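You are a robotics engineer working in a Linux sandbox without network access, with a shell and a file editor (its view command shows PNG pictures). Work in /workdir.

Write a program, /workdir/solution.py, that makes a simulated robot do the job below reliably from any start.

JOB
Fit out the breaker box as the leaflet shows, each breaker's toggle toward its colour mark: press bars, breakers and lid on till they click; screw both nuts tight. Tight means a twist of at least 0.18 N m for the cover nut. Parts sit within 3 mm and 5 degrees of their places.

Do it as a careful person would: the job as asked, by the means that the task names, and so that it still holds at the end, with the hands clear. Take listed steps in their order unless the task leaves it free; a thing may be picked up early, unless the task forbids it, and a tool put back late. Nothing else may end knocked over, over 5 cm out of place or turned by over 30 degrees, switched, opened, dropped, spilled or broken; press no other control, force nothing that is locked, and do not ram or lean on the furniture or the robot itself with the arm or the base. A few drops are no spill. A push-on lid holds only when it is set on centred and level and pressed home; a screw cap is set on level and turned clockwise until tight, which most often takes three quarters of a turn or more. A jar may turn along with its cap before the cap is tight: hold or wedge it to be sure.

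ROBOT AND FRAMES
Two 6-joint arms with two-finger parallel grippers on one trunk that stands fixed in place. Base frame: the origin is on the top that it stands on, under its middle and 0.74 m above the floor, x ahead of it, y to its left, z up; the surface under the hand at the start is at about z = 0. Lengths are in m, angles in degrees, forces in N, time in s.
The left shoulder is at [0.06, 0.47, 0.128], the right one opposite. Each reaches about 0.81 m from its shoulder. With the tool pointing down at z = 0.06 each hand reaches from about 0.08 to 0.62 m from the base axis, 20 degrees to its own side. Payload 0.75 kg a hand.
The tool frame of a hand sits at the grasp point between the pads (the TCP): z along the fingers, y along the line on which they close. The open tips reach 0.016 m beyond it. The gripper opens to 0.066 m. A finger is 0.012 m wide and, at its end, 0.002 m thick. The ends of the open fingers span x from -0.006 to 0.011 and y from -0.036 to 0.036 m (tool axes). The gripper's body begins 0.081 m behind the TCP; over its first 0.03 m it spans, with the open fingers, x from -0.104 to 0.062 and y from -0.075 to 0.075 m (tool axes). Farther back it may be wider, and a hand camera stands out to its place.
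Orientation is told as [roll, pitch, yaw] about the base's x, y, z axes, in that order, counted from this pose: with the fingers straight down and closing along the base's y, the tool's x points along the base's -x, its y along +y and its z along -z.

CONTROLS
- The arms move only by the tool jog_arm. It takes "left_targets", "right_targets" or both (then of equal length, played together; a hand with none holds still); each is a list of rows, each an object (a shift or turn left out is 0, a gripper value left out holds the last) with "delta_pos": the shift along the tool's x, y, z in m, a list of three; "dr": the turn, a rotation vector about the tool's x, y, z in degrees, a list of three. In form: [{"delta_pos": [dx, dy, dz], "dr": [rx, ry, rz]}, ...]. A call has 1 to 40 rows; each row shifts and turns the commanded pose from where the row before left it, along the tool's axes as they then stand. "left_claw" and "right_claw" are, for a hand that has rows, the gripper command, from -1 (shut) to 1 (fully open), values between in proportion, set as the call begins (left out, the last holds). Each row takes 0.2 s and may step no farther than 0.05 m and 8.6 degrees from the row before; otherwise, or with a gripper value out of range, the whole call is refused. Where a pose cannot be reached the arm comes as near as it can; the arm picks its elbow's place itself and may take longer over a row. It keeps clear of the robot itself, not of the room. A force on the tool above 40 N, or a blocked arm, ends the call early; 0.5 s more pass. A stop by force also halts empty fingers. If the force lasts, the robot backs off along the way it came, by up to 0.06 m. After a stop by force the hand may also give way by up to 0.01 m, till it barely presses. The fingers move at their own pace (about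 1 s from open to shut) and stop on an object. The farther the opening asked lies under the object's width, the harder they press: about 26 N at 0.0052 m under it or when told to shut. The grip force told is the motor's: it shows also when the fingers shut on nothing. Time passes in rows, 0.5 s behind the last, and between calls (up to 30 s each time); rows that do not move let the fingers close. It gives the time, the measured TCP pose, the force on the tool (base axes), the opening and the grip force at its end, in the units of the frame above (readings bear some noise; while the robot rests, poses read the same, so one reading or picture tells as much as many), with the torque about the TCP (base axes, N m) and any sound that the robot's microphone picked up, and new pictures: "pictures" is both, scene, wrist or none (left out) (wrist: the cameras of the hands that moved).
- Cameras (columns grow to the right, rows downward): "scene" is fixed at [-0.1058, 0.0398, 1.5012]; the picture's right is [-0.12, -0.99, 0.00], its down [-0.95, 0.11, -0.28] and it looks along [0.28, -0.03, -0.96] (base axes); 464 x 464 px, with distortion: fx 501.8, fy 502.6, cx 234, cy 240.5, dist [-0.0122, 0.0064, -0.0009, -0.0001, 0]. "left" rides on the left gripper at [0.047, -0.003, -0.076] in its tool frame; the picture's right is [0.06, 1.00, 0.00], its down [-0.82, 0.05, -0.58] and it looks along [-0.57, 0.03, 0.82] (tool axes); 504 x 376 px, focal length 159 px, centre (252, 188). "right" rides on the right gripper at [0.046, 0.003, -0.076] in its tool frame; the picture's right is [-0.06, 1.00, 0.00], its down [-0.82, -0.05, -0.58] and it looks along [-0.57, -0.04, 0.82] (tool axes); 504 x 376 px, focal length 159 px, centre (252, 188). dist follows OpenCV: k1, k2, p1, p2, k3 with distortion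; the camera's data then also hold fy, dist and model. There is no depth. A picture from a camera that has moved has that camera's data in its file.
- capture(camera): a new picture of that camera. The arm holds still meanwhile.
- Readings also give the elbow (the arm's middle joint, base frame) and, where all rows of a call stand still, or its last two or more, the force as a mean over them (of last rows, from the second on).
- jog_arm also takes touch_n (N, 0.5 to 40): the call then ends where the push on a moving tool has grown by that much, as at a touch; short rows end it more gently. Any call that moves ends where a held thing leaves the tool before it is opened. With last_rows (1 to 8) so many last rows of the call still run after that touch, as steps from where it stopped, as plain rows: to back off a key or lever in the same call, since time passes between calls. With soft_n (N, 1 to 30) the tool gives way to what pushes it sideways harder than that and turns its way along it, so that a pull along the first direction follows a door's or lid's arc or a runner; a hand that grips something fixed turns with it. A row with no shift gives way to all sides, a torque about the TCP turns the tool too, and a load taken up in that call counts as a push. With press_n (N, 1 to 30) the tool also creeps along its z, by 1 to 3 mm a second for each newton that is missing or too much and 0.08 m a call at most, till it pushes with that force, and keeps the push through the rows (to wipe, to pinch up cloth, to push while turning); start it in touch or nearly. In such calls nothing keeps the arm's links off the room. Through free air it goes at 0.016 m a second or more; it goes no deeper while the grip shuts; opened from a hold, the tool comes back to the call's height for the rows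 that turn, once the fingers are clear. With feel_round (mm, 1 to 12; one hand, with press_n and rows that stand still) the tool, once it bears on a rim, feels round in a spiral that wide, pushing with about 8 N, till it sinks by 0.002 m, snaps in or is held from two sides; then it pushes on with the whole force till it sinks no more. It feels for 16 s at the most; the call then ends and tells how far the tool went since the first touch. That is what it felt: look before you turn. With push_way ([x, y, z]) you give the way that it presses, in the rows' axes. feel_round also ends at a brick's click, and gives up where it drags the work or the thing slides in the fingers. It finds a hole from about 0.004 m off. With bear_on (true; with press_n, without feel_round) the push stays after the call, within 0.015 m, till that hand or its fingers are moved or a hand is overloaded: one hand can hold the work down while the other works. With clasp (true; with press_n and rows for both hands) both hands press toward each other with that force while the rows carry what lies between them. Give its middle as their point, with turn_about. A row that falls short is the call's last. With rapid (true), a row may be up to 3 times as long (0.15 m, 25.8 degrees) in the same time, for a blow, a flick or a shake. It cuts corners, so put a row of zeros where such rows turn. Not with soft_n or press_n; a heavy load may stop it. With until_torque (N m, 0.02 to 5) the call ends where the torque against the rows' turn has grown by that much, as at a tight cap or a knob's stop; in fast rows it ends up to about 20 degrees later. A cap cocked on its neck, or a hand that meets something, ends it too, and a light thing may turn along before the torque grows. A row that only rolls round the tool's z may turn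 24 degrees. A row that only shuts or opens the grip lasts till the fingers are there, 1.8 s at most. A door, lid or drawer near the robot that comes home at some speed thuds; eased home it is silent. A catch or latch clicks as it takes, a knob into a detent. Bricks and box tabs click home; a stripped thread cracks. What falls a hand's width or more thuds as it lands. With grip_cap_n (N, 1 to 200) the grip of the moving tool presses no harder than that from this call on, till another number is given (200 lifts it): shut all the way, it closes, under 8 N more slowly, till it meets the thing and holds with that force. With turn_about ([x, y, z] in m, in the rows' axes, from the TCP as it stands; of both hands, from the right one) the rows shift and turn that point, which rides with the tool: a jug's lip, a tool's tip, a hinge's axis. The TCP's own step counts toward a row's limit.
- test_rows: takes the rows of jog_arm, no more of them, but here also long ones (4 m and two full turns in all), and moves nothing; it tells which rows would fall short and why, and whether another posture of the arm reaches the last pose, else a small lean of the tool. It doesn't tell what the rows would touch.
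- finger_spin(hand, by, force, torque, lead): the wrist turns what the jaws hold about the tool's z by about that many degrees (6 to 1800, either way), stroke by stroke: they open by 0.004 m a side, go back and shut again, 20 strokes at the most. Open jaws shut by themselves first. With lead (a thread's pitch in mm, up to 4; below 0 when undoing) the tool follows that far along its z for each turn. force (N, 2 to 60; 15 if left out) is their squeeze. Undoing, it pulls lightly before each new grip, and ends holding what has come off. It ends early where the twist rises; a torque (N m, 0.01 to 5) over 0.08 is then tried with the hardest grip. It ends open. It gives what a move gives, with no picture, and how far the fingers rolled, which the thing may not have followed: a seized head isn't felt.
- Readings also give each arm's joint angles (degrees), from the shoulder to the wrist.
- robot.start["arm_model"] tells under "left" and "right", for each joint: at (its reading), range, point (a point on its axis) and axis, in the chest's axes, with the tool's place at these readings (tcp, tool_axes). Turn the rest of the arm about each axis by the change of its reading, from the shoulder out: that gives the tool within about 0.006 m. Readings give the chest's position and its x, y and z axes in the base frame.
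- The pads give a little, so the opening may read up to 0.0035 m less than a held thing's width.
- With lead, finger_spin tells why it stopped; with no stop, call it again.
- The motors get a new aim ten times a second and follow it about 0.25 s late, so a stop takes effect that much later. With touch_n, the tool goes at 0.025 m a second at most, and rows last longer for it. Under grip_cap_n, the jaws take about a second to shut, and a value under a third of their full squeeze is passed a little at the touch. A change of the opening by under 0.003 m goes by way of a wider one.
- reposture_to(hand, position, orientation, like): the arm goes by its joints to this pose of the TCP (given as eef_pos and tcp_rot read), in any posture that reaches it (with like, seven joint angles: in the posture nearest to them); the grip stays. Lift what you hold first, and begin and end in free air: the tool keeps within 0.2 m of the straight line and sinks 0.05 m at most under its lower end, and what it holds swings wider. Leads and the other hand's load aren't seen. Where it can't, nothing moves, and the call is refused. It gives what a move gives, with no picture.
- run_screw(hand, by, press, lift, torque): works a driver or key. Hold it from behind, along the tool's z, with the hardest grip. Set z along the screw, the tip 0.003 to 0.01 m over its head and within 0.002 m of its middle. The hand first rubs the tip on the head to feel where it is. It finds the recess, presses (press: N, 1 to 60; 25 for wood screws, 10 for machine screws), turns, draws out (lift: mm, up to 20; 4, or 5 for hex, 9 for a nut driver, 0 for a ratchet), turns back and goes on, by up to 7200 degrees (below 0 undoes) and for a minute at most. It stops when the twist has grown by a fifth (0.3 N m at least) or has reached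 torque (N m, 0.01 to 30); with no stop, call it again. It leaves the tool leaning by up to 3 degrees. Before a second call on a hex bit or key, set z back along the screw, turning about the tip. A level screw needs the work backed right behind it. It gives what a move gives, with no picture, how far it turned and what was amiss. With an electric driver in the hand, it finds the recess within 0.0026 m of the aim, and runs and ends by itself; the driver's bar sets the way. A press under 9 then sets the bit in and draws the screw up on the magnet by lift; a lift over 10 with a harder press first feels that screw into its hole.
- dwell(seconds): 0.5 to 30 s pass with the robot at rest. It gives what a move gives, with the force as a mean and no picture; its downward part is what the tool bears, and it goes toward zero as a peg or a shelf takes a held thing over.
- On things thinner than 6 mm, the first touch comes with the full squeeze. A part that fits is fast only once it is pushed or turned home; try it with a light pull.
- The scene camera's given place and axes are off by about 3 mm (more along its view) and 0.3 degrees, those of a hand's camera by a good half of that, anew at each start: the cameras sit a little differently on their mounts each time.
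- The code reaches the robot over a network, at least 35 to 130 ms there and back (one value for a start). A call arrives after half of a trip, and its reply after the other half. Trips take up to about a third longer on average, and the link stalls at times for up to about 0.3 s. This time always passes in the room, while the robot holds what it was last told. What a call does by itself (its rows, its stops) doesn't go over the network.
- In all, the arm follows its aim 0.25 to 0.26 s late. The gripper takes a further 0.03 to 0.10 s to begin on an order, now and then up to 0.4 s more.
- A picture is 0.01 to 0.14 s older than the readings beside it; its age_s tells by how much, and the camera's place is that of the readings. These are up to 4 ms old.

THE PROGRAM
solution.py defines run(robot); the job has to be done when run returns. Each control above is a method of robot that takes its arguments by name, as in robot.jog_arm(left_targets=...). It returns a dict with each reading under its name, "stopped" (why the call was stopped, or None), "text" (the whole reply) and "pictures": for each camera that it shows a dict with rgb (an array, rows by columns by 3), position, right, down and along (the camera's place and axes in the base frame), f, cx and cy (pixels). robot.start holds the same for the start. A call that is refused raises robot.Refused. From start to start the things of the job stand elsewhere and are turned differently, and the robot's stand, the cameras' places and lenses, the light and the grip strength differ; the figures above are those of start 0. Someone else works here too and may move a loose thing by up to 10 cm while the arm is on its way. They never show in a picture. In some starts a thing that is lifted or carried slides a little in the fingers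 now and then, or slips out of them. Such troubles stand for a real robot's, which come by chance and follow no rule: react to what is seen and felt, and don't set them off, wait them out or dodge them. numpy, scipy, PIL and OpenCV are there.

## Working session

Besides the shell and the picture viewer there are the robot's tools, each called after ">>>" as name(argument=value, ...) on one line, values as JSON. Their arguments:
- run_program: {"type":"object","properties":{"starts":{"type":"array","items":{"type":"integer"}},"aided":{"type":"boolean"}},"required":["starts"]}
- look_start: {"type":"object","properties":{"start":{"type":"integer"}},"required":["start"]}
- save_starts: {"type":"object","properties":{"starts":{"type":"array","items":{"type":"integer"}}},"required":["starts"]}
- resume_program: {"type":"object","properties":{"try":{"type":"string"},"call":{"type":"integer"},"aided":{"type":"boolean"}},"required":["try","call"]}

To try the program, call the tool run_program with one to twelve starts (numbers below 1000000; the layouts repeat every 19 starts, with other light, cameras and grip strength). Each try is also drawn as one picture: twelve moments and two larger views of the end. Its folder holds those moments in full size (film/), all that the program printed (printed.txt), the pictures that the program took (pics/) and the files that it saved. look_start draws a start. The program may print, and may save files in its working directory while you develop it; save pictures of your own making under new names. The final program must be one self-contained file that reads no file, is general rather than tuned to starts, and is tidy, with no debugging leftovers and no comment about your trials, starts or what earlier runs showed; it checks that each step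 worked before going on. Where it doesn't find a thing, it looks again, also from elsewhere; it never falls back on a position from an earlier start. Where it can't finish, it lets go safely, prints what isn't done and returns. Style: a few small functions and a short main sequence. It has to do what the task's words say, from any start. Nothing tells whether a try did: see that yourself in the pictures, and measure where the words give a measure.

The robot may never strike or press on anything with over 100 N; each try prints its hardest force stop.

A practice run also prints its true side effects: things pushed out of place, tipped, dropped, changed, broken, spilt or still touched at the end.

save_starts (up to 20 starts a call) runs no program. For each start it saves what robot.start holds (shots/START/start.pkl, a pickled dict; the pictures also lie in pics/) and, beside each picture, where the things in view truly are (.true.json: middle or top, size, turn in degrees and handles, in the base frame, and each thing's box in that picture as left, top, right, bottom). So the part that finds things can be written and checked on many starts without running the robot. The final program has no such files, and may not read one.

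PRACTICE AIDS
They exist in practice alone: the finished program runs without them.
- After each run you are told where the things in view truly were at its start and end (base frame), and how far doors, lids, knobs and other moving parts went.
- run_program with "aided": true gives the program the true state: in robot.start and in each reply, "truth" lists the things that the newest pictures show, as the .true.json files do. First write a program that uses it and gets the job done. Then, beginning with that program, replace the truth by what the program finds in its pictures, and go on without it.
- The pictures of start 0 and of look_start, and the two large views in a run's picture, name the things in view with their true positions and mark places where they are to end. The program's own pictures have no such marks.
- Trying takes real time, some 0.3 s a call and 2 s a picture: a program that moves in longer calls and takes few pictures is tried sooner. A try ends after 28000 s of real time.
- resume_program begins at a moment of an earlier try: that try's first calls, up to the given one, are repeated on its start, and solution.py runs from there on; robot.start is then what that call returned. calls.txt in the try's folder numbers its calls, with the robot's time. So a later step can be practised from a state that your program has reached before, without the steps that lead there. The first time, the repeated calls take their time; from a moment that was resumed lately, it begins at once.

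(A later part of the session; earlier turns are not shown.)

```bash
cd /workdir; cat src/g_bench.py
```

```text
# ---------------------------------------------------------------- what is known of the table, and looking about

HEADROOM = Shape(block(900, 900, (0, 82), WOOD))  # as high as any loose part, wherever it may have been put
SUPPORTS = (TABLE_TOP, BOARD, HOLDER)
COARSE_TO_FINE = ((28, 3.0), (12, 2.0), (5, 1.0), (2, 1.0))
FINE = COARSE_TO_FINE[2:]


def parking_pose(arm):
    return shift(0.29, 0.44 * arm.side, 0.17) @ DOWN


def best_fit(view, shape, guesses, prior, others=()):
    return max((Fit(view, [(shape, HERE)], T, prior, others) for T in guesses), key=lambda fit: fit.score)


def resting(shape, T):
    """T shifted so that the body lies on the origin."""
    corners = place(T, shape.edges.reshape(-1, 3))
    x, y, _ = (corners.min(0) + corners.max(0)) / 2
    return shift(-x, -y, -min(corners[:, 2].min(), 0)) @ T


def period(kind, rest):
    """The yaw after which a part that lies as rest says looks the same again."""
    return kind.turns[1] if rest is HERE and len(kind.turns) > 1 else 360


def either_way(kind, T):
    """The poses that are easily mistaken for each other."""
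    if kind in (*BARS, NUT) and abs(T[2, 2]) < 0.5:
        middle = shift(z=kind.shape.high[2] / 2)
        return [T, nudged(T @ middle, np.r_[0, 0, 0, np.pi * UP]) @ inv(middle)]
    if kind in BARS:
        return [T @ shift(y=k * SCREW_PITCH * MM) for k in (0, -1, 1)]
    return [T, T @ turn(z=180)] if len(kind.turns) == 1 else [T]


def identify(views, masks, kind, guess, others):
    """Check a guess in the pictures that show it best; gives a merit and the pose."""
    points = place(guess, kind.points[::3])[None]
    ranks = np.argsort([-clearness(view, points, mask).mean() for view, mask in zip(views, masks)])
    views, prior = [views[k] for k in ranks[:4]], spread((4, 4, 3), 5)
    fits = [best_fit(view, kind.shape, either_way(kind, guess), prior, others) for view in views[:2]]
    best = max(fits, key=lambda fit: fit.score)
    if best.score < 0.15:
        return 0.0, guess
    if apart(guess, best.pose)[0] > 5 * MM or apart(guess, best.pose)[1] > 5:
        fits = [max(fit, best_fit(view, kind.shape, [best.pose], prior, others), key=lambda fit: fit.score) for view, fit in zip(views, fits)]
        best = max(fits, key=lambda fit: fit.score)
    fits += [best_fit(view, kind.shape, [best.pose], spread(2, 2), others) for view in views[2:]]
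    scores = np.array([fit.score for fit in fits])
    hues = {alike: np.average([hue_error(view, alike.shape, fit.pose, others) for view, fit in zip(views, fits)], weights=scores)
            for alike in next((group for group in LOOK_ALIKES if kind in group), [kind])}
    return (np.sort(scores)[1:].mean() - hues[kind]) * (hues[kind] == min(hues.values())), best.pose


class Bench:
    def __init__(self, robot):
        self.robot, self.sounds, self.things, self.fixed = robot, [], [], []
        self.arms = [Arm(robot, name, self.sounds) for name in ("left", "right")]
        self.box, self.busy, self.surveys, self.miscount = None, None, 0, 0
        self.spilt = False  # whether a part may have fallen into the box or onto it

    def bodies(self, without=None):
        for arm in self.arms:
            if arm.load:
                arm.load.pose = arm.tool() @ arm.hold
        return self.fixed + [(thing.kind.shape, thing.pose) for thing in self.things if thing is not without]

    def obstacles(self, without=None):
        return self.bodies(without) + [(TABLE_TOP, HERE)]

    def loose(self, kind):
        return [thing for thing in self.things if thing.kind is kind and not thing.step]

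    def missing(self, kind):
        return sum(step.kind is kind for step in STEPS) - sum(thing.kind is kind for thing in self.things)

    def at_box(self, T, margin):
        return bool((np.abs((inv(self.box) @ T)[:2, 3]) < BOX.high[:2] + margin).all())

    def propped(self, kind, T):
        """T, raised as far as a part there would be sunk in what it lies on."""
        return raised(T, -clearance(place(T, kind.points), [body for body in self.obstacles() if body[0] in SUPPORTS], 0.0))

    def clicks(self, since):
        """The sounds of latches since then: a snap as one takes, a pop as one lets go."""
        return re.findall("snap|pop", " ".join(self.sounds[since:]))

    def open_latches(self):
        """How many of the parts that have been put in are not held by their latches."""
        fitted = sum(bool(thing.step and thing.kind.button) for thing in self.things)
        return fitted - self.clicks(0).count("snap") + self.clicks(0).count("pop") - self.miscount

    # -- getting about

    def route(self, arm, T):
        """Up, across at the least height that leaves room, and down to T."""
        points = hand_points(arm.gap, FULL_GAP)
        if arm.load:
            points = np.r_[points, place(arm.hold, arm.load.kind.points)]
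        here, obstacles, most = arm.tool(), self.bodies(arm.load) + [(HEADROOM, HERE)], -np.inf
        for height in np.arange(0.12, 0.27, 0.012):
            way = arm.crossing(*(raised(P, max(0.0, height - P[2, 3])) for P in (here, T)))
            room = min(clearance(place(arm.within_reach(P), points), obstacles) for P in way)
            if room > most + MM:
                most, across = room, way
            if most > 0.018:
                break
        poses = line(here, across[0], 0.025, 7) + across + line(across[-1], T, 0.025, 7)
        return [arm.within_reach(P) for P in poses[:-1]] + [T]

    def go(self, arm, T, gap=None):
        """Take one arm to T, once the other one is out of the way."""
        if self.busy is not arm:
            self.park()
        self.busy = arm
        arm.follow(self.route(arm, T), gap=gap)

    def park(self):
        if self.busy:
            self.go(self.busy, parking_pose(self.busy))
        self.busy = None

    # -- finding the box and the parts

    def find_box(self):
        for reach in (0.0, 0.05):
            for arm in self.arms:
                arm.move(shift(reach, 0, 0.03) @ parking_pose(arm), gap=FULL_GAP)
            view = View(self.robot.capture(camera="scene")["pictures"]["scene"])
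            guesses = [T @ turn(z=yaw) for T in likely_poses([view], [view.hidden], BOX, shift(z=BOARD_TOP), 360, 3) for yaw in (0, 180)]
            box = best_fit(view, BOX, guesses, spread((6, 6, 0.1), (0.01, 0.01, 2)))
            if box.score > 0.25:
                break
        else:
            raise Mishap("the box is not to be seen")
        self.box, floor = box.pose, raised(box.pose, -BOARD_TOP)
        guesses = [floor @ shift(0.263, y) for y in np.arange(-0.14, 0.15, 0.02)]
        leaflet = best_fit(view, LEAFLET, guesses, spread((8, 12, 0.1), (0.01, 0.01, 2)))
        self.fixed = [(BOX, self.box), (BOARD, self.box), (BRACKETS, self.box), (HOLDER, self.box @ shift(0.195)),
                      (LEAFLET, leaflet.pose), (WALLS, shift(*floor[:2, 3])), (STAND, HERE),
                      *((ARM_BASE, shift(*arm.shoulder[:2])) for arm in self.arms)]

    def sight_box(self, arm, view):
        """Correct the arm's errors by where its picture shows the box and what is fitted in it."""
        marks = [(BOX, self.box)] + [(thing.kind.shape, thing.pose) for thing in self.things if thing.step]
        others = [body for body in self.bodies() if not any(body[1] is T and body[0] is shape for shape, T in marks)]
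        origin = shift(*arm.tool()[:3, 3])
        rates, marks = arm.sight_rates(origin), [(shape, inv(origin) @ T) for shape, T in marks]
        for slid, enough in ((0.4, 0.3), (8.0, 0.4)):
            doubt = arm.doubt + np.diag(slid * SLIDING) ** 2
            prior = rates @ doubt @ rates.T
            vague = np.trace(prior[:3, :3]) > (5 * MM) ** 2 or np.trace(prior[3:, 3:]) > np.radians(1.2) ** 2
            fit = Fit(view, marks, origin, prior, others, COARSE_TO_FINE if vague else FINE)
            if fit.score > enough:
                arm.doubt = doubt
                arm.learn(rates, step_between(origin, fit.pose), fit.cov)
                arm.aim(view)
                return True
        return False

    def calibrate(self, arm):
        """Look at the box from several sides, and so learn the arm's errors."""
        seen = 0
        for yaw, pitch, roll in ((0, 0, 10), (90, 20, 0), (-80, -25, 0), (0, 25, 20), (45, 0, 0), (-40, 10, 10), (0, 0, 0)):
            T = turn(z=-yaw * arm.side) @ turn(x=-roll * arm.side) @ turn(y=-pitch) @ DOWN @ shift(-0.025, 0, -0.11)
            self.go(arm, arm.within_reach(raised(self.box, 0.01) @ T))
            seen += self.sight_box(arm, arm.look())
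            if seen == 4:
                return
        raise Mishap(f"the {arm.name} hand's camera does not find the box")

    def survey(self, near):
        """Pictures of the whole table, or of the part near a point; each survey looks from other places."""
        views, (farther, inward) = [], np.array([(0, 0), (0.04, 0.055), (0.08, 0.025)][self.surveys % 3])
        self.surveys += 1
        for arm in sorted(self.arms, key=lambda arm: arm is not self.busy):
            for row, y in enumerate(self.box[1, 3] + arm.side * (np.arange(0.015, 0.57, 0.11) - inward)):
                for x in (0.24 + farther, 0.47 - farther / 2)[::(-1) ** row]:
                    if near is None or (np.hypot(x - near[0], y - near[1]) < 0.24 and arm.side * (near[1] - self.box[1, 3]) > -0.1):
                        self.go(arm, arm.within_reach(shift(x, y, 0.15) @ turn(z=-90 * arm.side) @ DOWN), FULL_GAP)
                        views.append(arm.look())
        return views

    def accept(self, views, kind, guesses):
        """Add the best of the guesses that the pictures bear out, as many as are missing."""
        others, masks = self.bodies(), self.masks(views)
        for merit, T in sorted((identify(views, masks, kind, T, others) for T in guesses), key=lambda found: -found[0]):
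            taken = any(thing.overlaps(kind, T) for thing in self.things if not (thing.step and thing.kind is COVER))
            if merit > (0.12 if kind in BARS else 0.27) and self.missing(kind) and not taken:
                self.things.append(Thing(kind, self.propped(kind, T)))

    def masks(self, views):
        beneath = SUPPORTS + (BOX, COVER.shape) * self.spilt
        return [silhouettes(view, [body for body in self.bodies() if body[0] not in beneath]) for view in views]

    def search(self, views):
        """Add what is missing and can be made out; gives the most likely places of what still is not."""
        covered = any(thing.step and thing.kind is COVER for thing in self.things)
        hunches, levels = [], [0.7 * BOARD_TOP] + [0.08 if covered else 0.02] * self.spilt
        for kind, rest in [(kind, HERE) for kind in KINDS] + [(kind, kind.fallen) for kind in KINDS]:
            if self.missing(kind) and rest is not None:
                guesses = [T for level in levels for T in likely_poses(
                    views, self.masks(views), kind.shape, raised(resting(kind.shape, rest), level), period(kind, rest), self.missing(kind) + 7)]
                self.accept(views, kind, guesses)
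                hunches += [(kind, T) for T in guesses[:self.missing(kind) + 1]]
        return [T for kind, T in hunches if self.missing(kind)]

    def close_ups(self, T):
        """Pictures of a place from two sides, as far as there is room for that."""
        ways = [(arm, arm.within_reach(shift(*T[:2, 3], 0.135) @ turn(z=yaw) @ DOWN @ shift(0.04)))
                for arm in self.arms for yaw in range(0, 360, 45)]
        costs = [stance_cost(arm, P, hand_points(FULL_GAP), self.obstacles(), 0.0) + (arm is not self.busy) for arm, P in ways]
        for k in np.argsort(costs)[:2]:
            if costs[k] < 4:
                self.go(*ways[k], FULL_GAP)
                yield ways[k][0].look()

    def take_stock(self, near=None):
        """Find the loose parts anew, at first only those near a point; look on while any is missing."""
        views = []
        for _ in range(2 if near is None else 3):
            views += self.survey(near)
            for thing in list(self.things):
                if not thing.step and (near is None or np.linalg.norm(thing.pose[:2, 3] - near[:2]) < 0.1):
                    self.things.remove(thing)
                    self.accept(views, thing.kind, [thing.pose])
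            for hunch in self.search(views)[:5]:
                views += self.close_ups(hunch)
            self.search(views)
            if not any(map(self.missing, KINDS)):
                return
            near = None

    def free_spots(self, thing, rest):
        """Poses, at a few roomy places on the board, in which the thing can be set down lying as rest says."""
        kind, others = thing.kind, [body for body in self.bodies(thing) if body[0] is not BOARD]
        grid = [self.box @ shift(x, y) for x in np.arange(-0.08, 0.19, 0.02) for y in np.arange(-0.4, 0.41, 0.02)]
        room = [clearance(place(T, np.outer([0.005, 0.02, 0.06], UP)), others, 0.06) - 0.04 * apart(T, self.box)[0] for T in grid]
        places = []
        for k in np.argsort(room)[::-1]:
            if len(places) < 7 and all(apart(grid[k], T)[0] > 0.09 for T in places):
                places.append(grid[k])
        for T, yaw in itertools.product(places, range(0, period(kind, rest), 30)):
            spot = T @ turn(z=yaw) @ resting(kind.shape, rest)
            on_board = place(inv(self.box) @ spot, kind.points)[:, :2]
            if (on_board > BOARD.low[:2]).all() and (on_board < BOARD.high[:2]).all() \
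                    and clearance(place(spot, kind.points), others) > 0.012:
                yield spot
```

```bash
cd /workdir; cat src/h_job.py
```

```text
# ---------------------------------------------------------------- choosing how to move a part

Move = collections.namedtuple("Move", "cost thing arm grip start end final")


def stances(bench, thing, T, holds, taking):
    """For each arm and grip, the cost at which they take or leave the thing at T, and its pose as turned for that."""
    bodies, rise = bench.obstacles(thing), 0.035 if taking else thing.kind.shape.high[2] + 0.012
    poses, costs = [T @ turn(z=yaw) for yaw in thing.kind.turns], {}
    for arm, grip in holds:
        cost = [stance_cost(arm, P @ grip.tool, grip.taking if taking else grip.leaving, bodies, rise) for P in poses]
        if min(cost) < np.inf:
            costs[arm, grip] = min(cost) + grip.cost / 2, poses[np.argmin(cost)]
    return costs


def easiest(thing, starts, ends, final):
    moves = [Move(starts[hold][0] + ends[hold][0], thing, *hold, starts[hold][1], ends[hold][1], final)
             for hold in starts if hold in ends]
    return min(moves, key=lambda move: move.cost, default=Move(np.inf, thing, *[None] * 5))


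def by_way_of(bench, thing, rest, holds, ends):
    """Like ends, but for leaving the thing at a free spot from which it is taken on to one of those ends."""
    costs = {}
    for spot in bench.free_spots(thing, rest):
        there = stances(bench, thing, spot, holds, True)
        onward = 1.5 + easiest(thing, there, ends, False).cost
        costs.update({hold: (cost + onward, T) for hold, (cost, T) in there.items() if cost + onward < costs.get(hold, [np.inf])[0]})
    return costs


def plan(bench, kind, goal):
    """The easiest move that takes a part to its goal, or else to a free spot from which the rest is easier."""
    things = [thing for thing in bench.loose(kind) if bench.at_box(thing.pose, 0.0)] or bench.loose(kind)
    if not things:
        raise Mishap(f"no {kind.name} is to be seen")
    for thing in things:
        thing.pose = bench.propped(kind, thing.pose)
    holds = list(itertools.product(bench.arms, kind.grips))
    ends = stances(bench, things[0], goal, holds, False)
    starts = {thing: stances(bench, thing, thing.pose, holds, True) for thing in things}
    moves = [easiest(thing, starts[thing], ends, True) for thing in starts if thing.pose[2, 2] > 0.8]
    if not any(move.cost < 4 + ends[move.arm, move.grip][0] < 9 for move in moves if move.arm):
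        thing = max(starts, key=lambda thing: len(starts[thing]))
        rests = [HERE]
        if thing.pose[2, 2] <= 0.8 and kind.fallen is not None:
            rests.append(max(either_way(kind, kind.fallen), key=lambda T: T[2, :3] @ thing.pose[2, :3]))
        for rest in rests:
            ends = by_way_of(bench, thing, rest, dict.fromkeys([*starts[thing], *ends] if len(rests) == 1 else holds), ends)
            moves.append(easiest(thing, starts[thing], ends, False))
    best = min(moves, key=lambda move: move.cost)
    if best.cost == np.inf:
        raise Mishap(f"there is no way to take the {kind.name} to its place")
    return best


# ---------------------------------------------------------------- taking a part and letting it go

SEATED = 2.4 * MM  # a thing that is no higher over its aim has got there


def rise(arm, *heights):
    arm.follow([arm.within_reach(raised(arm.tool(), height * MM), 0.597) for height in heights])


def refit(bench, view, thing, prior):
    """Find a thing where it is expected; it is taken to lie flat unless the picture clearly says otherwise."""
    shape, others = thing.kind.shape, bench.bodies(thing)
    fit = best_fit(view, shape, [thing.pose], prior, others)
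    if fit.pose[2, 2] > 0.995:
        level = shift(*fit.pose[:3, 3]) @ turn(z=heading(fit.pose))
        flat = Fit(view, [(shape, HERE)], level, spread(1.5, (0.4, 0.4, 2)), others, FINE)
        fit = flat if flat.score > fit.score - 0.04 else fit
    if fit.score > 0.2 and hue_error(view, shape, fit.pose, others) < 0.25:
        thing.pose = fit.pose
        return fit.score
    return 0.0


def inspect(bench, arm, thing):
    """Look closely at a thing and its neighbours before reaching in between them."""
    view = arm.look()
    score = refit(bench, view, thing, spread(4, 4))
    if not score:
        raise Mishap(f"the {thing.kind.name} is not where it was")
    for T in either_way(thing.kind, thing.pose)[1:]:
        if best_fit(view, thing.kind.shape, [T], spread(1, 1), bench.bodies(thing)).score > score + 0.02:
            thing.pose = T
            return False
    for other in bench.things:
        if other is not thing and not other.step and apart(other.pose, thing.pose)[0] < 0.07:
            refit(bench, view, other, spread(3, 3))
    return True


def check_hold(bench, arm, view, margin):
    """See how the thing lies in the hand now; gives how far it has slid. A new hold must fit better by margin."""
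    others, axes = bench.bodies(arm.load), np.kron(np.eye(2), arm.tool()[:3, :3])
    same, near, far = (
        Fit(view, [(arm.load.kind.shape, HERE)], arm.load.pose, axes @ spread((slide, 0.6, slide), (0.6, tilt, 0.6)) @ axes.T, others, passes)
        for slide, tilt, passes in ((0.05, 0.1, FINE), (2.5, 3.0, FINE), (8.0, 2.0, COARSE_TO_FINE)))
    before, fit = arm.hold, far if far.score > near.score + 0.05 else near
    if fit.score > max(0.22, same.score + margin):
        arm.hold = inv(arm.tool()) @ fit.pose
    return np.linalg.norm(place(arm.hold @ inv(before), PAD) - PAD)


def pick_up(bench, move):
    """Take the thing; False if a close look shows that the move has to be planned anew."""
    arm, thing, grip = move.arm, move.thing, move.grip
    thing.pose, others = move.start, bench.obstacles(thing)
    overs = [arm.within_reach(raised(thing.pose @ grip.tool, height)) for height in (0.05, 0.07, 0.09)]
    bench.go(arm, max(overs, key=lambda T: clearance(place(T, grip.taking), others, 0.012)), grip.opening)
    if not inspect(bench, arm, thing):
        return False
    if clearance(place(thing.pose @ grip.tool, grip.taking), [body for body in bench.bodies(thing) if body[0] not in SUPPORTS]) < 0:
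        return False
    for height in (arm.tool()[2, 3] - (thing.pose @ grip.tool)[2, 3], 0.022):
        over = arm.within_reach(raised(thing.pose @ grip.tool, height), 0.597)
        arm.move(over, 0.012)
    arm.settle(over, 1.2 * MM, 2)
    if not refit(bench, arm.look(), thing, spread(1.5, 1.5)):
        raise Mishap(f"the {thing.kind.name} is not where it was")
    T = thing.pose @ grip.tool
    arm.follow(line(arm.tool(), raised(T, 0.015), 0.004, 3) + line(raised(T, 0.015), raised(T, 0.004), 0.006, 3))
    if arm.tool()[2, 3] > T[2, 3] + MM:
        arm.move(T, 0.003)
    arm.grip(0)
    aside = step_between(inv(grip.tool), inv(arm.tool()) @ thing.pose) * [1, 0, 1, 0, 1, 0]
    thing.home = thing.pose
    arm.load, arm.hold, arm.width = thing, nudged(inv(grip.tool), aside), grip.width
    rise(arm, 0, 3, 7, 11, 16, 25, 37, 50)
    if check_hold(bench, arm, arm.look(), -0.05) > 7 * MM:
        raise Mishap(f"the {thing.kind.name} has slid in the fingers")
    return True


def let_go(arm, gap):
    thing, arm.load = arm.load, None
    thing.pose = arm.tool() @ arm.hold
    arm.grip(gap)
    if arm.gap > gap + MM:  # the fingers have slipped down round something wider
        arm.grip(arm.gap + 3 * MM)
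    rise(arm, 3, 8, 15, 25, 40)


def sink(bench, arm, aim, latches=False):
    """Lower the thing in short stages till it clicks or comes to a stand; gives its height over the aim."""
    def height():
        return (arm.tool() @ arm.hold)[2, 3] - aim[2, 3]

    def snapped():
        return latches and "snap" in bench.clicks(since)

    since = len(bench.sounds)
    while True:
        lower = max(height() - 7 * MM, -MM)
        T = arm.carrying(raised(aim, lower))
        arm.follow(line(arm.tool(), T, 0.0015, 3), 1, touching=True)
        if height() > lower + 3 * MM and not snapped():
            arm.follow([T] * 2, 1, pushes=[3, 4], touching=True)
        for pushes in ([5, 9, 12], [15, 18]):
            if latches and height() < SEATED and not snapped():
                arm.follow([T] * len(pushes), 1, pushes=pushes, touching=True)
        if snapped() and height() < 12 * MM:
            return 0.0
        if height() < SEATED or height() > lower + 3 * MM:
            return max(height(), SEATED * latches)


def set_down(bench, arm, spot):
    bench.go(arm, arm.carrying(raised(spot, 0.035)))
    arm.move(arm.carrying(raised(spot, 0.013)), 0.008)
    sink(bench, arm, raised(spot, -2 * MM))
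    arm.relax()
    let_go(arm, arm.width + 0.01)


# ---------------------------------------------------------------- putting a part in and making it fast

# Where to feel for an opening, one try after the other: x and y in mm, yaw in degrees.
PECKS = [(0, 0, 0), (0, 0, 0), (0.9, 0, 0), (-0.9, 0, 0), (0, 0.9, 0), (0, -0.9, 0), (0.5, 0.5, 0.4), (-0.5, -0.5, -0.4),
         (1.4, -1, 0), (-1.4, 1, 0), (1.4, 1, -0.3), (-1.4, -1, 0.3), (0, -1.8, 0), (0, 1.8, 0)]


def take_aim(bench, arm, margin):
    """Sight the box, and see whether the thing has slid in the fingers."""
    view = arm.look()
    bench.sight_box(arm, view)
    check_hold(bench, arm, view, margin)


def feel_in(bench, arm, step, goal):
    """Set the thing into its place; where it is held up, lift it a little and try beside. True if it has clicked."""
    height, latches = step.rim, step.kind.button is not None
    for count, (x, y, yaw) in enumerate(PECKS):
        aim = shift(x * MM, y * MM + step.aside) @ goal @ turn(z=yaw)
        over = arm.carrying(raised(aim, height + 0.0035))
        arm.move(over, 0.004)
        arm.settle(over, 0.8 * MM if step.aside else 0.5 * MM, 4)
        height = sink(bench, arm, aim, latches)
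        if height < SEATED or (height < step.rim / 2 and count > 1 and not step.lane):
            return latches and height < SEATED
        arm.relax()
        arm.move(arm.carrying(raised(aim, height + 0.007)), 0.004)
        if count % 3 == 0:
            take_aim(bench, arm, 0.07)
        height = min(height, step.rim)
    raise Mishap(f"the {step.kind.name} does not go in")


def insert(bench, arm, step, goal):
    """Put the thing in; one that clicks is let go under pressure, so that the fingers do not pry it out again."""
    thing, lane = arm.load, shift(y=step.lane) @ goal
    over = raised(lane, step.kind.shape.high[2] + 0.012)
    bench.go(arm, arm.carrying(over))
    take_aim(bench, arm, 0.045)
    arm.settle(arm.carrying(raised(over, -0.004)), MM, 3)
    arm.move(arm.carrying(raised(lane, step.rim + 0.009)), 0.007)
    take_aim(bench, arm, 0.12)
    thing.clicked = feel_in(bench, arm, step, goal)
    if not thing.clicked or step.kind in BARS:  # under pressure the fingers would slip down round a bar's socket
        arm.relax()
    thing.step = step
    try:
        let_go(arm, arm.width + 5 * MM)
    finally:
        thing.pose = goal


def put_in(bench, step):
    """Fetch a part, by way of a free spot if need be, and put it in."""
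    goal = bench.box @ step.seat
    for _ in range(5):
        move = plan(bench, step.kind, goal)
        if move.final and move.thing.kind is COVER:  # it will hide the box, so the arm learns that place beforehand
            bench.go(move.arm, raised(move.end @ move.grip.tool, 0.05), FULL_GAP)
            bench.sight_box(move.arm, move.arm.look())
        if pick_up(bench, move):
            if move.final:
                return insert(bench, move.arm, step, move.end)
            set_down(bench, move.arm, move.end)
    raise Mishap(f"the {step.kind.name} cannot be taken as it has to be")


def look_at_seat(bench, arm, thing, play=0.0, within=3 * MM):
    """The pose at which a thing is seen in its place, or up to play below; one that is elsewhere counts as loose."""
    step, thing.step, seat = thing.step, None, raised(thing.pose, -play / 2)
    for _ in range(3):
        view = arm.look()
        if thing.kind is not COVER:
            bench.sight_box(arm, view)
        fit = best_fit(view, thing.kind.shape, [seat], spread((2, 2, 2 + play / 4 / MM), 1.5), bench.bodies(thing))
        error = np.abs(step_between(seat, fit.pose))
        if fit.score > 0.2 and (error < np.r_[within, within, 2.5 * MM + play / 2, np.radians([5] * 3)]).all():
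            thing.step = step
            return fit.pose
        bench.go(arm, arm.within_reach(raised(arm.tool(), 0.01) @ turn(z=-40 * np.sign(arm.q[5])) @ shift(-0.01)))
    thing.pose = fit.pose
    raise Mishap(f"the {thing.kind.name} does not sit in its place")


def press(bench, thing, harder):
    """Press a part down with the shut fingertips, with growing force till it clicks; gives the clicks."""
    point, bodies = place(thing.pose, MM * np.array(thing.kind.button)), bench.obstacles(thing)
    ways = [(arm, shift(*point) @ turn(x=lean) @ turn(z=yaw) @ DOWN @ shift(*-TIP))
            for arm in bench.arms for yaw in (0, 180) for lean in range(-30, 31, 6)]
    costs = [stance_cost(arm, T, hand_points(0), bodies, 0.03) + (arm is not bench.busy) + 20 * abs(T[1, 2]) for arm, T in ways]
    if min(costs) == np.inf:
        return []
    arm, T = ways[np.argmin(costs)]
    bench.go(arm, raised(T, 0.028), FULL_GAP / 2)
    if not bench.sight_box(arm, arm.look()):
        raise Mishap("the box is not where it was")
    arm.move(raised(T, 0.018), 0.004, gap=0)
    arm.settle(raised(T, 0.014), 1.2 * MM, 3)
    arm.move(raised(T, 0.007), 0.004)
    since = len(bench.sounds)
    for push in (3, 6 + harder) if thing.step.lane else (12, 18 + harder):
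        if "snap" not in bench.clicks(since):
            arm.nod(T[2, 3], push)
    arm.nod(T[2, 3] + 0.012)
    arm.move(raised(T, 0.028), 0.008)
    return bench.clicks(since)


def make_fast(bench, thing):
    """While a latch is open, press the parts that have one: first those nearest to the last work or the last pop."""
    def nearest(to):
        return sorted((other for other in ([thing] if thing.kind is LID else bench.things) if other.step and other.kind.button),
                      key=lambda other: apart(other.pose, to.pose)[0] * (1 if other.step.lane else 5))

    presses = 0
    for harder in (0, 4, 8):
        suspects = nearest(thing)
        if suspects[0] is thing and thing.clicked:
            suspects.append(suspects.pop(0))
        while suspects and bench.open_latches() > 0 and presses < 50:
            suspect, presses = suspects.pop(0), presses + 1
            if "pop" in press(bench, suspect, harder):
                suspects = list(dict.fromkeys(nearest(suspect)[:3] + suspects))
    if bench.open_latches() > 0:
        if thing.kind.button:
            bench.go(bench.busy, bench.busy.within_reach(raised(thing.pose, thing.kind.shape.high[2] + 0.05) @ DOWN), FULL_GAP)
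            look_at_seat(bench, bench.busy, thing, within=1.4 * MM)
        print(f"Not done: a latch near the {thing.kind.name} has not been heard to take.")
        bench.miscount += bench.open_latches()


STROKE, NUT_GAP = 310, 0.04


def twist(arm, T, angle, step, torque):
    """One clockwise stroke on a nut from T on, and back with the fingers open; True if the nut withstood the torque."""
    arm.settle(T, 1.2 * MM, 2, 1.5)
    for _ in range(3):
        if arm.tool()[2, 3] > T[2, 3] + 1.5 * MM:
            arm.move(T, 0.003)
    arm.grip(0)
    stopped = abs(arm.gap - 0.023) < 0.003 and arm.roll(angle, step, touching=True, until_torque=torque)
    if abs(arm.gap - 0.023) >= 0.003:
        raise Mishap("the fingers have no hold on the nut")
    arm.grip(NUT_GAP)
    arm.roll(-STROKE / 2 - np.degrees(arm.q[5]), 23)
    return bool(stopped) and "torque" in stopped


def screw_down(bench, nut):
    """Turn a nut till it withstands a twist well above the one asked for; False if a latch lets go before that."""
    arm = min(bench.arms, key=lambda arm: arm.stretch(nut.pose))
    T = shift(*nut.pose[:3, 3] + (25 * MM - NUT_RUN) * UP) @ DOWN
    T = T @ turn(z=-STROKE / 2 - np.degrees(arm.joints(T)[5]))
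    bench.go(arm, raised(T, 0.03), FULL_GAP)
    T = shift(*look_at_seat(bench, arm, nut, NUT_RUN)[:2, 3] - nut.pose[:2, 3]) @ T
    bench.go(arm, raised(T, 0.022), NUT_GAP)
    arm.settle(raised(T, 0.017), 0.7 * MM, 3)
    arm.move(T, 0.005)
    for _ in range(16):
        tight = twist(arm, T @ shift(-MM), STROKE, 23, 0.15) and twist(arm, T @ shift(-3 * MM), 60, 4, 0.27)
        if tight or bench.open_latches() > 0:
            break
    else:
        raise Mishap("the nut does not get tight")
    arm.move(raised(T, 0.03), 0.008)
    arm.grip(FULL_GAP)
    if tight and look_at_seat(bench, arm, nut, NUT_RUN)[2, 3] > nut.pose[2, 3] - NUT_RUN / 2:
        raise Mishap("the nut is stuck above the cover")
    return tight


def fit_part(bench, step):
    """Put a part in, unless it is in already, and make it fast."""
    if not any(thing.step is step for thing in bench.things):
        put_in(bench, step)
    thing = next(thing for thing in bench.things if thing.step is step)
    if step.kind is NUT:
        while not screw_down(bench, thing):
            make_fast(bench, thing)
        thing.pose = raised(bench.box @ step.seat, -NUT_RUN)
    elif not step.kind.button:
        bench.busy.grip(FULL_GAP)
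        look_at_seat(bench, bench.busy, thing)
    make_fast(bench, thing)


# ---------------------------------------------------------------- the job

def get_clear(bench):
    """Put down what is still held and take the hand away; gives the point where it was."""
    arm = bench.busy or bench.arms[0]
    point, thing = arm.tool()[:3, 3], arm.load
    if thing and arm.holds():
        set_down(bench, arm, thing.home)
    else:
        if thing:
            bench.things.remove(thing)
            bench.spilt |= bench.at_box(arm.tool(), 0.06)
        arm.load = None
        arm.grip(arm.gap + 0.006)
        rise(arm, 3, 8, 15, 25, 40, 60)
    return point


def do_step(bench, step):
    for attempt in range(12):
        try:
            if attempt:
                bench.take_stock(get_clear(bench))
            return fit_part(bench, step)
        except Mishap as mishap:
            print(f"Mishap: {mishap}.")
    raise Mishap(f"the {step.kind.name} could not be fitted")


def run(robot):
    bench, steps = Bench(robot), list(STEPS)
    try:
        bench.find_box()
        for arm in bench.arms:
            bench.calibrate(arm)
        bench.take_stock()
        while steps:
            do_step(bench, steps[0])
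            steps.pop(0)
    except (Mishap, robot.Refused) as mishap:
        print(f"Stopped: {mishap}. Not done: {', '.join(step.kind.name for step in steps)}.")
        with contextlib.suppress(Mishap, robot.Refused):
            get_clear(bench)
    with contextlib.suppress(Mishap, robot.Refused):
        bench.park()
```

```bash
cd /workdir; cat src/a_geom.py src/b_solid.py src/d_shapes.py src/f_plan.py
```

```text
import collections
import contextlib
import itertools
import re

import cv2
import numpy as np
from scipy.ndimage import gaussian_filter
from scipy.spatial.transform import Rotation

MM = 0.001
UP = np.array([0.0, 0.0, 1.0])
HERE = np.eye(4)


# ---------------------------------------------------------------- poses (4 x 4 matrices)

def turn(x=0.0, y=0.0, z=0.0):
    """Turn about the fixed x, y and z axes, in that order (degrees)."""
    return pose(Rotation.from_euler("xyz", [x, y, z], degrees=True).as_matrix())


def shift(x=0.0, y=0.0, z=0.0):
    return pose(np.eye(3), [x, y, z])


def pose(axes, origin=(0.0, 0.0, 0.0)):
    T = np.eye(4)
    T[:3, :3], T[:3, 3] = axes, origin
    return T


def inv(T):
    return pose(T[:3, :3].T, -T[:3, :3].T @ T[:3, 3])


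def place(T, points):
    return np.asarray(points, float) @ T[:3, :3].T + T[:3, 3]


def nudged(T, step):
    """T shifted by step[:3] and turned about its own origin by step[3:] (outer axes, radians)."""
    return pose(Rotation.from_rotvec(step[3:]).as_matrix() @ T[:3, :3], T[:3, 3] + step[:3])


def step_between(A, B):
    """The step that nudges A into B."""
    return np.r_[B[:3, 3] - A[:3, 3], Rotation.from_matrix(B[:3, :3] @ A[:3, :3].T).as_rotvec()]


def apart(A, B):
    """Distance (m) and angle (degrees) between two poses."""
    step = step_between(A, B)
    return np.linalg.norm(step[:3]), np.degrees(np.linalg.norm(step[3:]))


def heading(T):
    return np.degrees(np.arctan2(T[1, 0], T[0, 0]))


def raised(T, height):
    return shift(z=height) @ T


def unit(v):
    return v / np.maximum(np.linalg.norm(v, axis=-1, keepdims=True), 1e-12)


DOWN = turn(y=180)  # the tool with its fingers straight down, closing along y


# ---------------------------------------------------------------- arm kinematics

def spin(axis, angle):
    c, s = np.cos(angle), np.sin(angle)
    i, j = (axis + 1) % 3, (axis + 2) % 3
    T = np.eye(4)
    T[i, i], T[i, j], T[j, i], T[j, j] = c, -s, s, c
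    return T


UPPER_ARM, FOREARM, HAND = (0.06, 0.3), 0.3, 0.1997
JOINT_AXES = (2, 1, 1, 0, 1, 0)
LINKS = (shift(), shift(), shift(UPPER_ARM[0], 0, UPPER_ARM[1]), shift(), shift(FOREARM), shift())
FLANGE = shift(HAND) @ turn(y=90)
JOINT_RANGE = np.radians([[-170, -100, -76, -170, -100, -170], [170, 67, 84, 170, 122, 170]])


def chain(shoulder, q):
    """The frames of the six joints and, last, of the tool."""
    T, frames = shift(*shoulder), []
    for link, axis, angle in zip(LINKS, JOINT_AXES, q):
        T = T @ link @ spin(axis, angle)
        frames.append(T)
    return frames + [T @ FLANGE]


def jacobian(shoulder, q):
    frames = chain(shoulder, q)
    axes = np.array([T[:3, axis] for T, axis in zip(frames, JOINT_AXES)])
    levers = frames[-1][:3, 3] - np.array([T[:3, 3] for T in frames[:-1]])
    return np.c_[np.cross(axes, levers), axes].T


def joints_for(shoulder, T):
    """Joint angles for a tool pose; a pose out of reach gives the stretched arm."""
    wrist = T[:3, 3] - HAND * T[:3, 2] - shoulder
    out, upper = np.hypot(*wrist[:2]), np.hypot(*UPPER_ARM)
    span, offset = np.linalg.norm(wrist), np.arctan2(*UPPER_ARM)
    bend = np.arccos(np.clip((span ** 2 - upper ** 2 - FOREARM ** 2) / (2 * upper * FOREARM), -1, 1))
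    lead = np.arctan2(FOREARM * np.sin(bend), upper + FOREARM * np.cos(bend))
    q = [np.arctan2(wrist[1], wrist[0]), np.arctan2(out, wrist[2]) - lead - offset, bend + offset - np.pi / 2]
    R = (spin(2, q[0]) @ spin(1, q[1] + q[2])).T[:3, :3] @ T[:3, :3] @ FLANGE[:3, :3].T
    return np.r_[q, np.arctan2(R[1, 0], -R[2, 0]), np.arccos(np.clip(R[0, 0], -1, 1)), np.arctan2(R[0, 1], R[0, 2])]


# ---------------------------------------------------------------- shapes

WHITE, GREY, DARK, BLACK = (215, 210, 205), (190, 185, 180), (85, 85, 85), (35, 33, 32)
BLUE, RED, YELLOW, GREEN = (60, 100, 160), (175, 50, 55), (225, 185, 55), (45, 115, 45)
BRASS, ORANGE, STEEL = (175, 130, 55), (215, 105, 40), (185, 180, 150)
WOOD, MAT, LABEL = (190, 150, 100), (80, 110, 85), (232, 227, 222)
SIDE_LIGHT = 0.62


class Solid:
    """A convex upright prism, given in mm: its outline (anticlockwise), bottom, top and colours."""

    def __init__(self, outline, bottom, top, colour, sides=None, frame=np.eye(4)):
        outline, n = np.asarray(outline, float) * MM, len(outline)
        low, high = (np.c_[outline, np.full(n, z * MM)] for z in (bottom, top))
        normals = np.r_[[UP, -UP], unit(np.cross(np.roll(low, -1, 0) - low, UP))]
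        edges = [np.stack([high, np.roll(high, -1, 0)], 1)]
        if top - bottom > 0.5:
            edges += [np.stack([low, np.roll(low, -1, 0)], 1), np.stack([low, high], 1)]
        self.corners, self.edges = place(frame, np.r_[low, high]), place(frame, np.concatenate(edges))
        self.normals = normals @ frame[:3, :3].T
        self.offsets = (self.normals * place(frame, np.r_[high[:1], low[:1], low])).sum(1)
        self.colours = np.array([colour] * 2 + [sides or colour] * n, float)


class Shape:
    def __init__(self, *solids):
        self.solids = solids
        self.edges = np.concatenate([s.edges for s in solids])
        corners = np.concatenate([s.corners for s in solids])
        self.low, self.high = corners.min(0), corners.max(0)
        bulky = [s for s in solids if np.ptp(s.corners, axis=0).min() > MM]
        self.normals, self.offsets = (np.concatenate([getattr(s, k) for s in bulky]) for k in ("normals", "offsets"))
        self.firsts = np.cumsum([0] + [len(s.offsets) for s in bulky[:-1]])


def block(x, y, z, colour, sides=None, frame=np.eye(4)):
    """A cuboid; x, y and z are ranges in mm, a single number being a half width."""
    (x0, x1), (y0, y1), (z0, z1) = (sorted(r) if np.ndim(r) else (-r, r) for r in (x, y, z))
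    return Solid([(x0, y0), (x1, y0), (x1, y1), (x0, y1)], z0, z1, colour, sides, frame)


def rod(x, y, radius, z, colour, sides=None):
    angles = np.arange(12) * np.pi / 6
    return Solid(np.c_[x + radius * np.cos(angles), y + radius * np.sin(angles)], *z, colour, sides)


def fence(x, y, half_x, half_y, wall, z, colour, inside=None):
    """Four walls round the point x, y, with the given outer half sizes."""
    walls = []
    for s in (-1, 1):
        walls += [block((x + s * half_x, x + s * (half_x - wall)), (y - half_y, y + half_y), z, colour),
                  block((x - half_x, x + half_x), (y + s * half_y, y + s * (half_y - wall)), z, colour)]
        walls[-2].colours[4 + s], walls[-1].colours[3 - s] = (inside or colour,) * 2
    return walls


def around(middle, half):
    return middle - half, middle + half


# ---------------------------------------------------------------- the things, in mm (x ahead, y left, as fitted)

PITCH, RAIL_SEAT, COVER_SEAT, STUD_Y = 18.2, 7.4, 13.5, 125.0
MARKS = (BLUE, RED, YELLOW, YELLOW, BLUE, RED, YELLOW)  # from the main block on
SCREW_PITCH = 10.4  # along a terminal bar
BOARD_TOP = 9 * MM


def box_shape():
    inner = (130, 128, 125)
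    solids = [block(84, 144, (0, 4), GREY), *fence(0, 0, 85, 145, 3, (0, 13.5), WHITE, inner),
              block(17.7, 91, (4, 12), STEEL)]
    for slot, colour in enumerate((LABEL, LABEL) + MARKS):
        solids.append(block((-26, -50), around((4 - slot) * PITCH, 8), (4, 4.1), colour))
    for s in (-1, 1):
        solids += [rod(0, s * STUD_Y, 7, (4, 67.6), GREY), rod(0, s * STUD_Y, 2.5, (67.6, 86), GREY),
                   block(20, (s * 82.4, s * 90), (4, 29.2), DARK), *fence(-68, s * 50, 9, 31, 2.8, (4, 9), WHITE, inner),
                   block(around(-68, 6.2), around(s * 50, 28.2), (4, 4.1), DARK)]
    return Shape(*solids)


def breaker_shape(colour, poles=(0,)):
    wide = 8.75 + max(poles)
    solids = [block(45, wide, (4.7, 43.7), WHITE), block(22.4, wide, (43.7, 65.5), colour),
              block((17.9, 45), wide, (0, 4.7), WHITE), block((-17.9, -45), wide, (0, 4.7), WHITE),
              block((-16, -1), wide - 2, (65.5, 65.6), BLACK), block((-14.6, -8.3), wide - 3.35, (65.5, 73.3), BLACK)]
    if len(poles) == 1:
        solids.append(block((8.5, 17.8), 7.8, (65.5, 65.6), LABEL))
    for y in poles:
        solids.append(block(around(40, 1.45), around(y, 4.7), (43.7, 43.8), BLACK))
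        for x in (-34, 30):
            solids += [rod(x, y, 4, (43.7, 43.8), DARK), rod(x, y, 3, (43.7, 43.9), GREY)]
    return Shape(*solids)


def bar_shape(colour, sides):
    screws = [rod(0, k * SCREW_PITCH, 2.5, (22.5, 23.4), GREY) for k in range(-2, 3)]
    screws += [block(0.35, around(k * SCREW_PITCH, 2.5), (23.4, 23.5), BLACK) for k in range(-2, 3)]
    return Shape(block(5.8, 27.8, (0, 15.5), colour, sides), block(4.1, 26, (15.5, 22.5), BRASS, (140, 100, 35)), *screws)


def cover_shape():
    solids = [*fence(0, 0, 26.2, 86, 3.2, (54.6, 72.6), WHITE), *fence(0, 0, 85, 145, 3, (0, 54.6), WHITE)]
    for s in (-1, 1):
        solids += [block((s * 26.2, s * 85), 145, (54.6, 57.6), WHITE), block(26.2, (s * 86, s * 145), (54.6, 57.6), WHITE),
                   rod(0, s * STUD_Y, 3.3, (57.6, 57.7), DARK)]
        solids += [block(around(s * (51.1 + 6 * k), 1), 60, (57.6, 57.7), DARK) for k in range(4)]
    return Shape(*solids)


def lid_shape():
    frame = fence(0, 0, 29.3, 89, 2.9, (0, 7.2), (90, 90, 92))
    for wall in frame:
        wall.colours[2:] = BLACK
    return Shape(*frame, block(5.8, 19.8, (9, 22.6), (105, 105, 107), BLACK))


def comb_shape():
    return Shape(block(3, 81, (10.1, 25), ORANGE))


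def nut_shape():
    return Shape(rod(0, 0, 12.4, (0, 17.8), (55, 55, 55)), rod(0, 0, 5.3, (17.8, 17.9), (200, 150, 55)),
                 rod(0, 0, 3.2, (17.8, 18), BLACK))


BOX = box_shape()
BOARD = Shape(block((-120, 240), 450, (-9, 0), MAT))
BRACKETS = Shape(*(block((i * x, i * 91.5), (j * y, j * 151.5), (0, 13), WOOD)
                   for i in (-1, 1) for j in (-1, 1) for x, y in ((85.5, 119.5), (59.5, 145.5))))
TABLE_TOP = Shape(block(900, 900, (-50, 0), WOOD))
HOLDER = Shape(block(8.8, 75.3, (0, 10.8), (125, 95, 65)))
LEAFLET = Shape(block((0, 300), 210, (-2, 0), LABEL, frame=turn(y=-60)),
                Solid([(0, 0), (280, 0), (150, 257)], -209, 209, GREY, frame=turn(x=90)))
WALLS = Shape(block((465, 600), 800, (0, 900), GREY), *(block((-500, 600), (s * 668, s * 800), (0, 900), GREY) for s in (-1, 1)))
STAND = Shape(rod(0, 0, 45, (0, 40), GREY), rod(0, 0, 22, (0, 600), DARK))
ARM_BASE = Shape(rod(0, 0, 108, (0, 15), BLACK), rod(0, 0, 62, (0, 165), BLACK))


# ---------------------------------------------------------------- room for the hand

def cloud(x, y, z, spacing):
    """Points on the faces of a cuboid given by ranges in mm."""
    axes = [np.linspace(a, b, int(np.ceil((b - a) / spacing)) + 1) for a, b in (x, y, z)]
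    grid = np.stack(np.meshgrid(*axes), -1).reshape(-1, 3)
    return MM * grid[((grid == grid.min(0)) | (grid == grid.max(0))).any(1)]


FINGER_POINTS = np.concatenate([cloud((-1 - 20 * k, 10 + 13 * k), (5 * k, 2.5 + 20 * k), (16 - 66 * k,) * 2, 6 + 10 * k)
                                for k in (0, 0.06, 0.12, 0.2, 0.3, 0.42, 0.55, 0.7, 0.85, 1, 1.2)])
HAND_POINTS = np.concatenate([cloud((-22, 26), (-75, 75), (-100, -81), 15), cloud((-104, -30), (-24, 24), (-135, -98), 15),
                              cloud((36, 62), (-12, 12), (-90, -70), 12), cloud((-25, 28), (-32, 32), (-230, -100), 25)])
BALL = np.r_[np.eye(3), -np.eye(3)]


def hand_points(*gaps):
    fingers = np.concatenate([FINGER_POINTS + [0, gap / 2, 0] for gap in gaps])
    return np.concatenate([fingers, fingers * [1, -1, 1], HAND_POINTS])


def elbow_points(arm, T):
    """Points round the elbow and the bend of the upper arm, with the tool at T."""
    _, upper_arm, elbow, *_ = chain(arm.shoulder, arm.joints(T))
    return np.r_[elbow[:3, 3] + 0.05 * BALL, place(upper_arm, UPPER_ARM[1] * UP) + 0.038 * BALL]


def clearance(points, bodies, enough=0.02):
    """How near the points come to one of the bodies."""
    least, middle = enough, points.mean(0)
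    radius = np.linalg.norm(points - middle, axis=1).max() + enough
    for shape, T in bodies:
        back = inv(T)
        centre = place(back, middle)
        if np.linalg.norm(centre - np.clip(centre, shape.low, shape.high)) < radius:
            local = place(back, points)
            local = local[np.all((local > shape.low - enough) & (local < shape.high + enough), 1)]
            if len(local):
                least = min(least, np.maximum.reduceat(local @ shape.normals.T - shape.offsets, shape.firsts, 1).min())
    return least


def awkwardness(arm, T):
    """0 for a pose that is easy for the arm, infinite for one out of reach."""
    stretch = arm.stretch(T)
    if stretch > 0.595 or T[2, 2] > -0.55:
        return np.inf
    q = arm.joints(T)
    if (q < JOINT_RANGE[0] + 0.1).any() or (q > JOINT_RANGE[1] - 0.1).any() or q[4] < 0.3 or abs(q[3]) > 1.6:
        return np.inf
    return (max(0.0, stretch - 0.55) / 0.03) ** 2 + (max(0.0, abs(q[5]) - 2.4) / 0.4) ** 2


def stance_cost(arm, T, points, bodies, rise):
    """The cost of standing at T among the bodies, and of rising from there."""
    cost = awkwardness(arm, T)
    if cost < np.inf:
        cost += 0.3 * awkwardness(arm, raised(T, rise))
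    if cost < np.inf:
        room = clearance(np.r_[place(T, points), elbow_points(arm, raised(T, 0.08))], bodies)
        cost += np.inf if room < 0.5 * MM else (4 * MM / room) ** 2 + (np.degrees(np.arccos(-0.999999 * T[2, 2])) / 35) ** 2
    return cost


# ---------------------------------------------------------------- kinds of parts, and the leaflet's steps

PAD = MM * np.array([4.5, 0.0, 11.0])  # between the pads, just behind the fingertips, in the tool's frame
TIP = MM * np.array([4.5, 0.0, 16.0])  # the end of the shut fingers


class Grip:
    """The tool's pose in a part's frame; sizes in mm, low being the height of the lowest fingertip."""

    def __init__(self, low, yaw, lean, aside, width, spare, cost, frame):
        height = low + 5 * np.cos(np.radians(lean)) + 5.5 * abs(np.sin(np.radians(lean)))
        self.tool = frame @ turn(z=yaw) @ shift(aside * MM, 0, height * MM) @ turn(y=lean) @ DOWN @ shift(*-PAD)
        self.width, self.opening = width * MM, min(FULL_GAP, (width + 2 * spare) * MM)
        self.cost = cost + 0.1 * abs(aside)
        self.taking, self.leaving = hand_points(self.opening, self.width), hand_points(self.width + 5 * MM, self.width)


LEANS = (*range(-50, 51, 5), -105, -90, -75, -60, 60, 75, 90, 105)


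def grips(low, width, spare, yaws=(90,), asides=(0,), cost=0.0, leans=LEANS, frame=HERE):
    return [Grip(low, *way, width, spare, cost, frame) for way in itertools.product(yaws, leans, asides)]


class Kind:
    """turns are the yaws that leave a part the same; fallen tips it on its side; button is where it is pressed (mm)."""

    def __init__(self, name, shape, holds, turns=(0, 180), fallen=None, button=None):
        self.name, self.shape, self.turns, self.fallen, self.button = name, shape, turns, fallen, button
        self.points = cloud(*np.c_[shape.low, shape.high] / MM, 15)
        self.grips = [g for g in holds if clearance(place(g.tool, hand_points(g.opening)), [(shape, np.eye(4))]) > 3 * MM]


BAR_GRIPS = grips(12.5, 12, 6) + grips(12.5, 12, 2.7, cost=3.0) + grips(4, 56, 5, (0,), (-3, 0, 3), 2.0)
BREAKER_GRIPS = grips(48, 45, 8, (90, -90), (-2, 0, 2)) + [
    grip for x, side in itertools.product((-36, 36), (-90, 90))  # by one end, for a breaker that lies hemmed in
    for grip in grips(-2, 44, 7, (0, 180), cost=4.0, leans=(-20, 0, 20), frame=shift(x * MM, 0, 22 * MM) @ turn(x=side))]
BARS = [Kind(name + " bar", bar_shape(*colours), BAR_GRIPS, fallen=turn(y=90), button=(0, 0, 23.4))
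        for name, *colours in (("earth", (30, 80, 28), (80, 135, 70)), ("neutral", (32, 52, 105), (65, 100, 165)))]
BREAKERS = {colour: Kind(name + " breaker", breaker_shape(colour), BREAKER_GRIPS, (0,), turn(x=90), (6, 0, 65.5))
            for name, colour in (("yellow", YELLOW), ("red", RED), ("blue", BLUE))}
MAIN = Kind("main block", breaker_shape(WHITE, (-9.1, 9.1)), BREAKER_GRIPS, (0,), turn(x=90), (6, 0, 65.5))
COMB = Kind("comb", comb_shape(), grips(13, 6, 6))
COVER = Kind("cover", cover_shape(), grips(61, 52.4, 7))
NUT = Kind("nut", nut_shape(), grips(4, 25, 8), range(0, 360, 30), turn(x=90))
LID = Kind("lid", lid_shape(), grips(10.5, 12, 6), button=(0, 0, 22.6))
KINDS = [COVER, COMB, *BREAKERS.values(), MAIN, LID, *BARS, NUT]  # the plainest first
LOOK_ALIKES = [BARS, list(BREAKERS.values())]
NUT_RUN = 6.5 * MM  # from where a nut comes to rest on its stud down to the cover


class Step:
    """A part's seat in the box and the height over it at which the part first meets the box, in mm.

    To spare its neighbour, a part on the rail comes down in a lane beside its seat and is set on a little aside."""

    def __init__(self, kind, seat, rim, lane=0.0, aside=0.0):
        self.kind, self.seat = kind, shift(*MM * np.array(seat))
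        self.rim, self.lane, self.aside = rim * MM, lane * MM, aside * MM


STEPS = [Step(BARS[0], (-68, 50, 4), 5), Step(BARS[1], (-68, -50, 4), 5),
         Step(MAIN, (0, 3.5 * PITCH, RAIL_SEAT), 4.6, -3, -1.4),
         *(Step(BREAKERS[mark], (0, (2 - k) * PITCH, RAIL_SEAT), 4.6, -3, -1.4) for k, mark in enumerate(MARKS[:-1])),
         Step(BREAKERS[MARKS[-1]], (0, -4 * PITCH, RAIL_SEAT), 21.8, -3),
         Step(COMB, (40, 0, RAIL_SEAT + 33.6), 10),
         Step(COVER, (0, 0, COVER_SEAT), 18.4),
         *(Step(NUT, (0, y, COVER_SEAT + 57.6 + NUT_RUN / MM), 8.4) for y in (STUD_Y, -STUD_Y)),
         Step(LID, (0, 0, COVER_SEAT + 65.4), 7.2)]


class Thing:
    """A part that has been found; home is where it was last taken from, step where it has been put in."""

    def __init__(self, kind, T):
        self.kind, self.pose, self.home, self.step, self.clicked = kind, T, T, None, False

    def overlaps(self, kind, T):
        """Whether a part of that kind at T would be in the same room as this one."""
        middle = (kind.shape.low + kind.shape.high) / 2
        core = place(inv(self.pose) @ T, middle + np.concatenate([share * (kind.points - middle) for share in (0.2, 0.6)]))
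        return np.all((core > self.kind.shape.low) & (core < self.kind.shape.high), 1).mean() > 0.15
```

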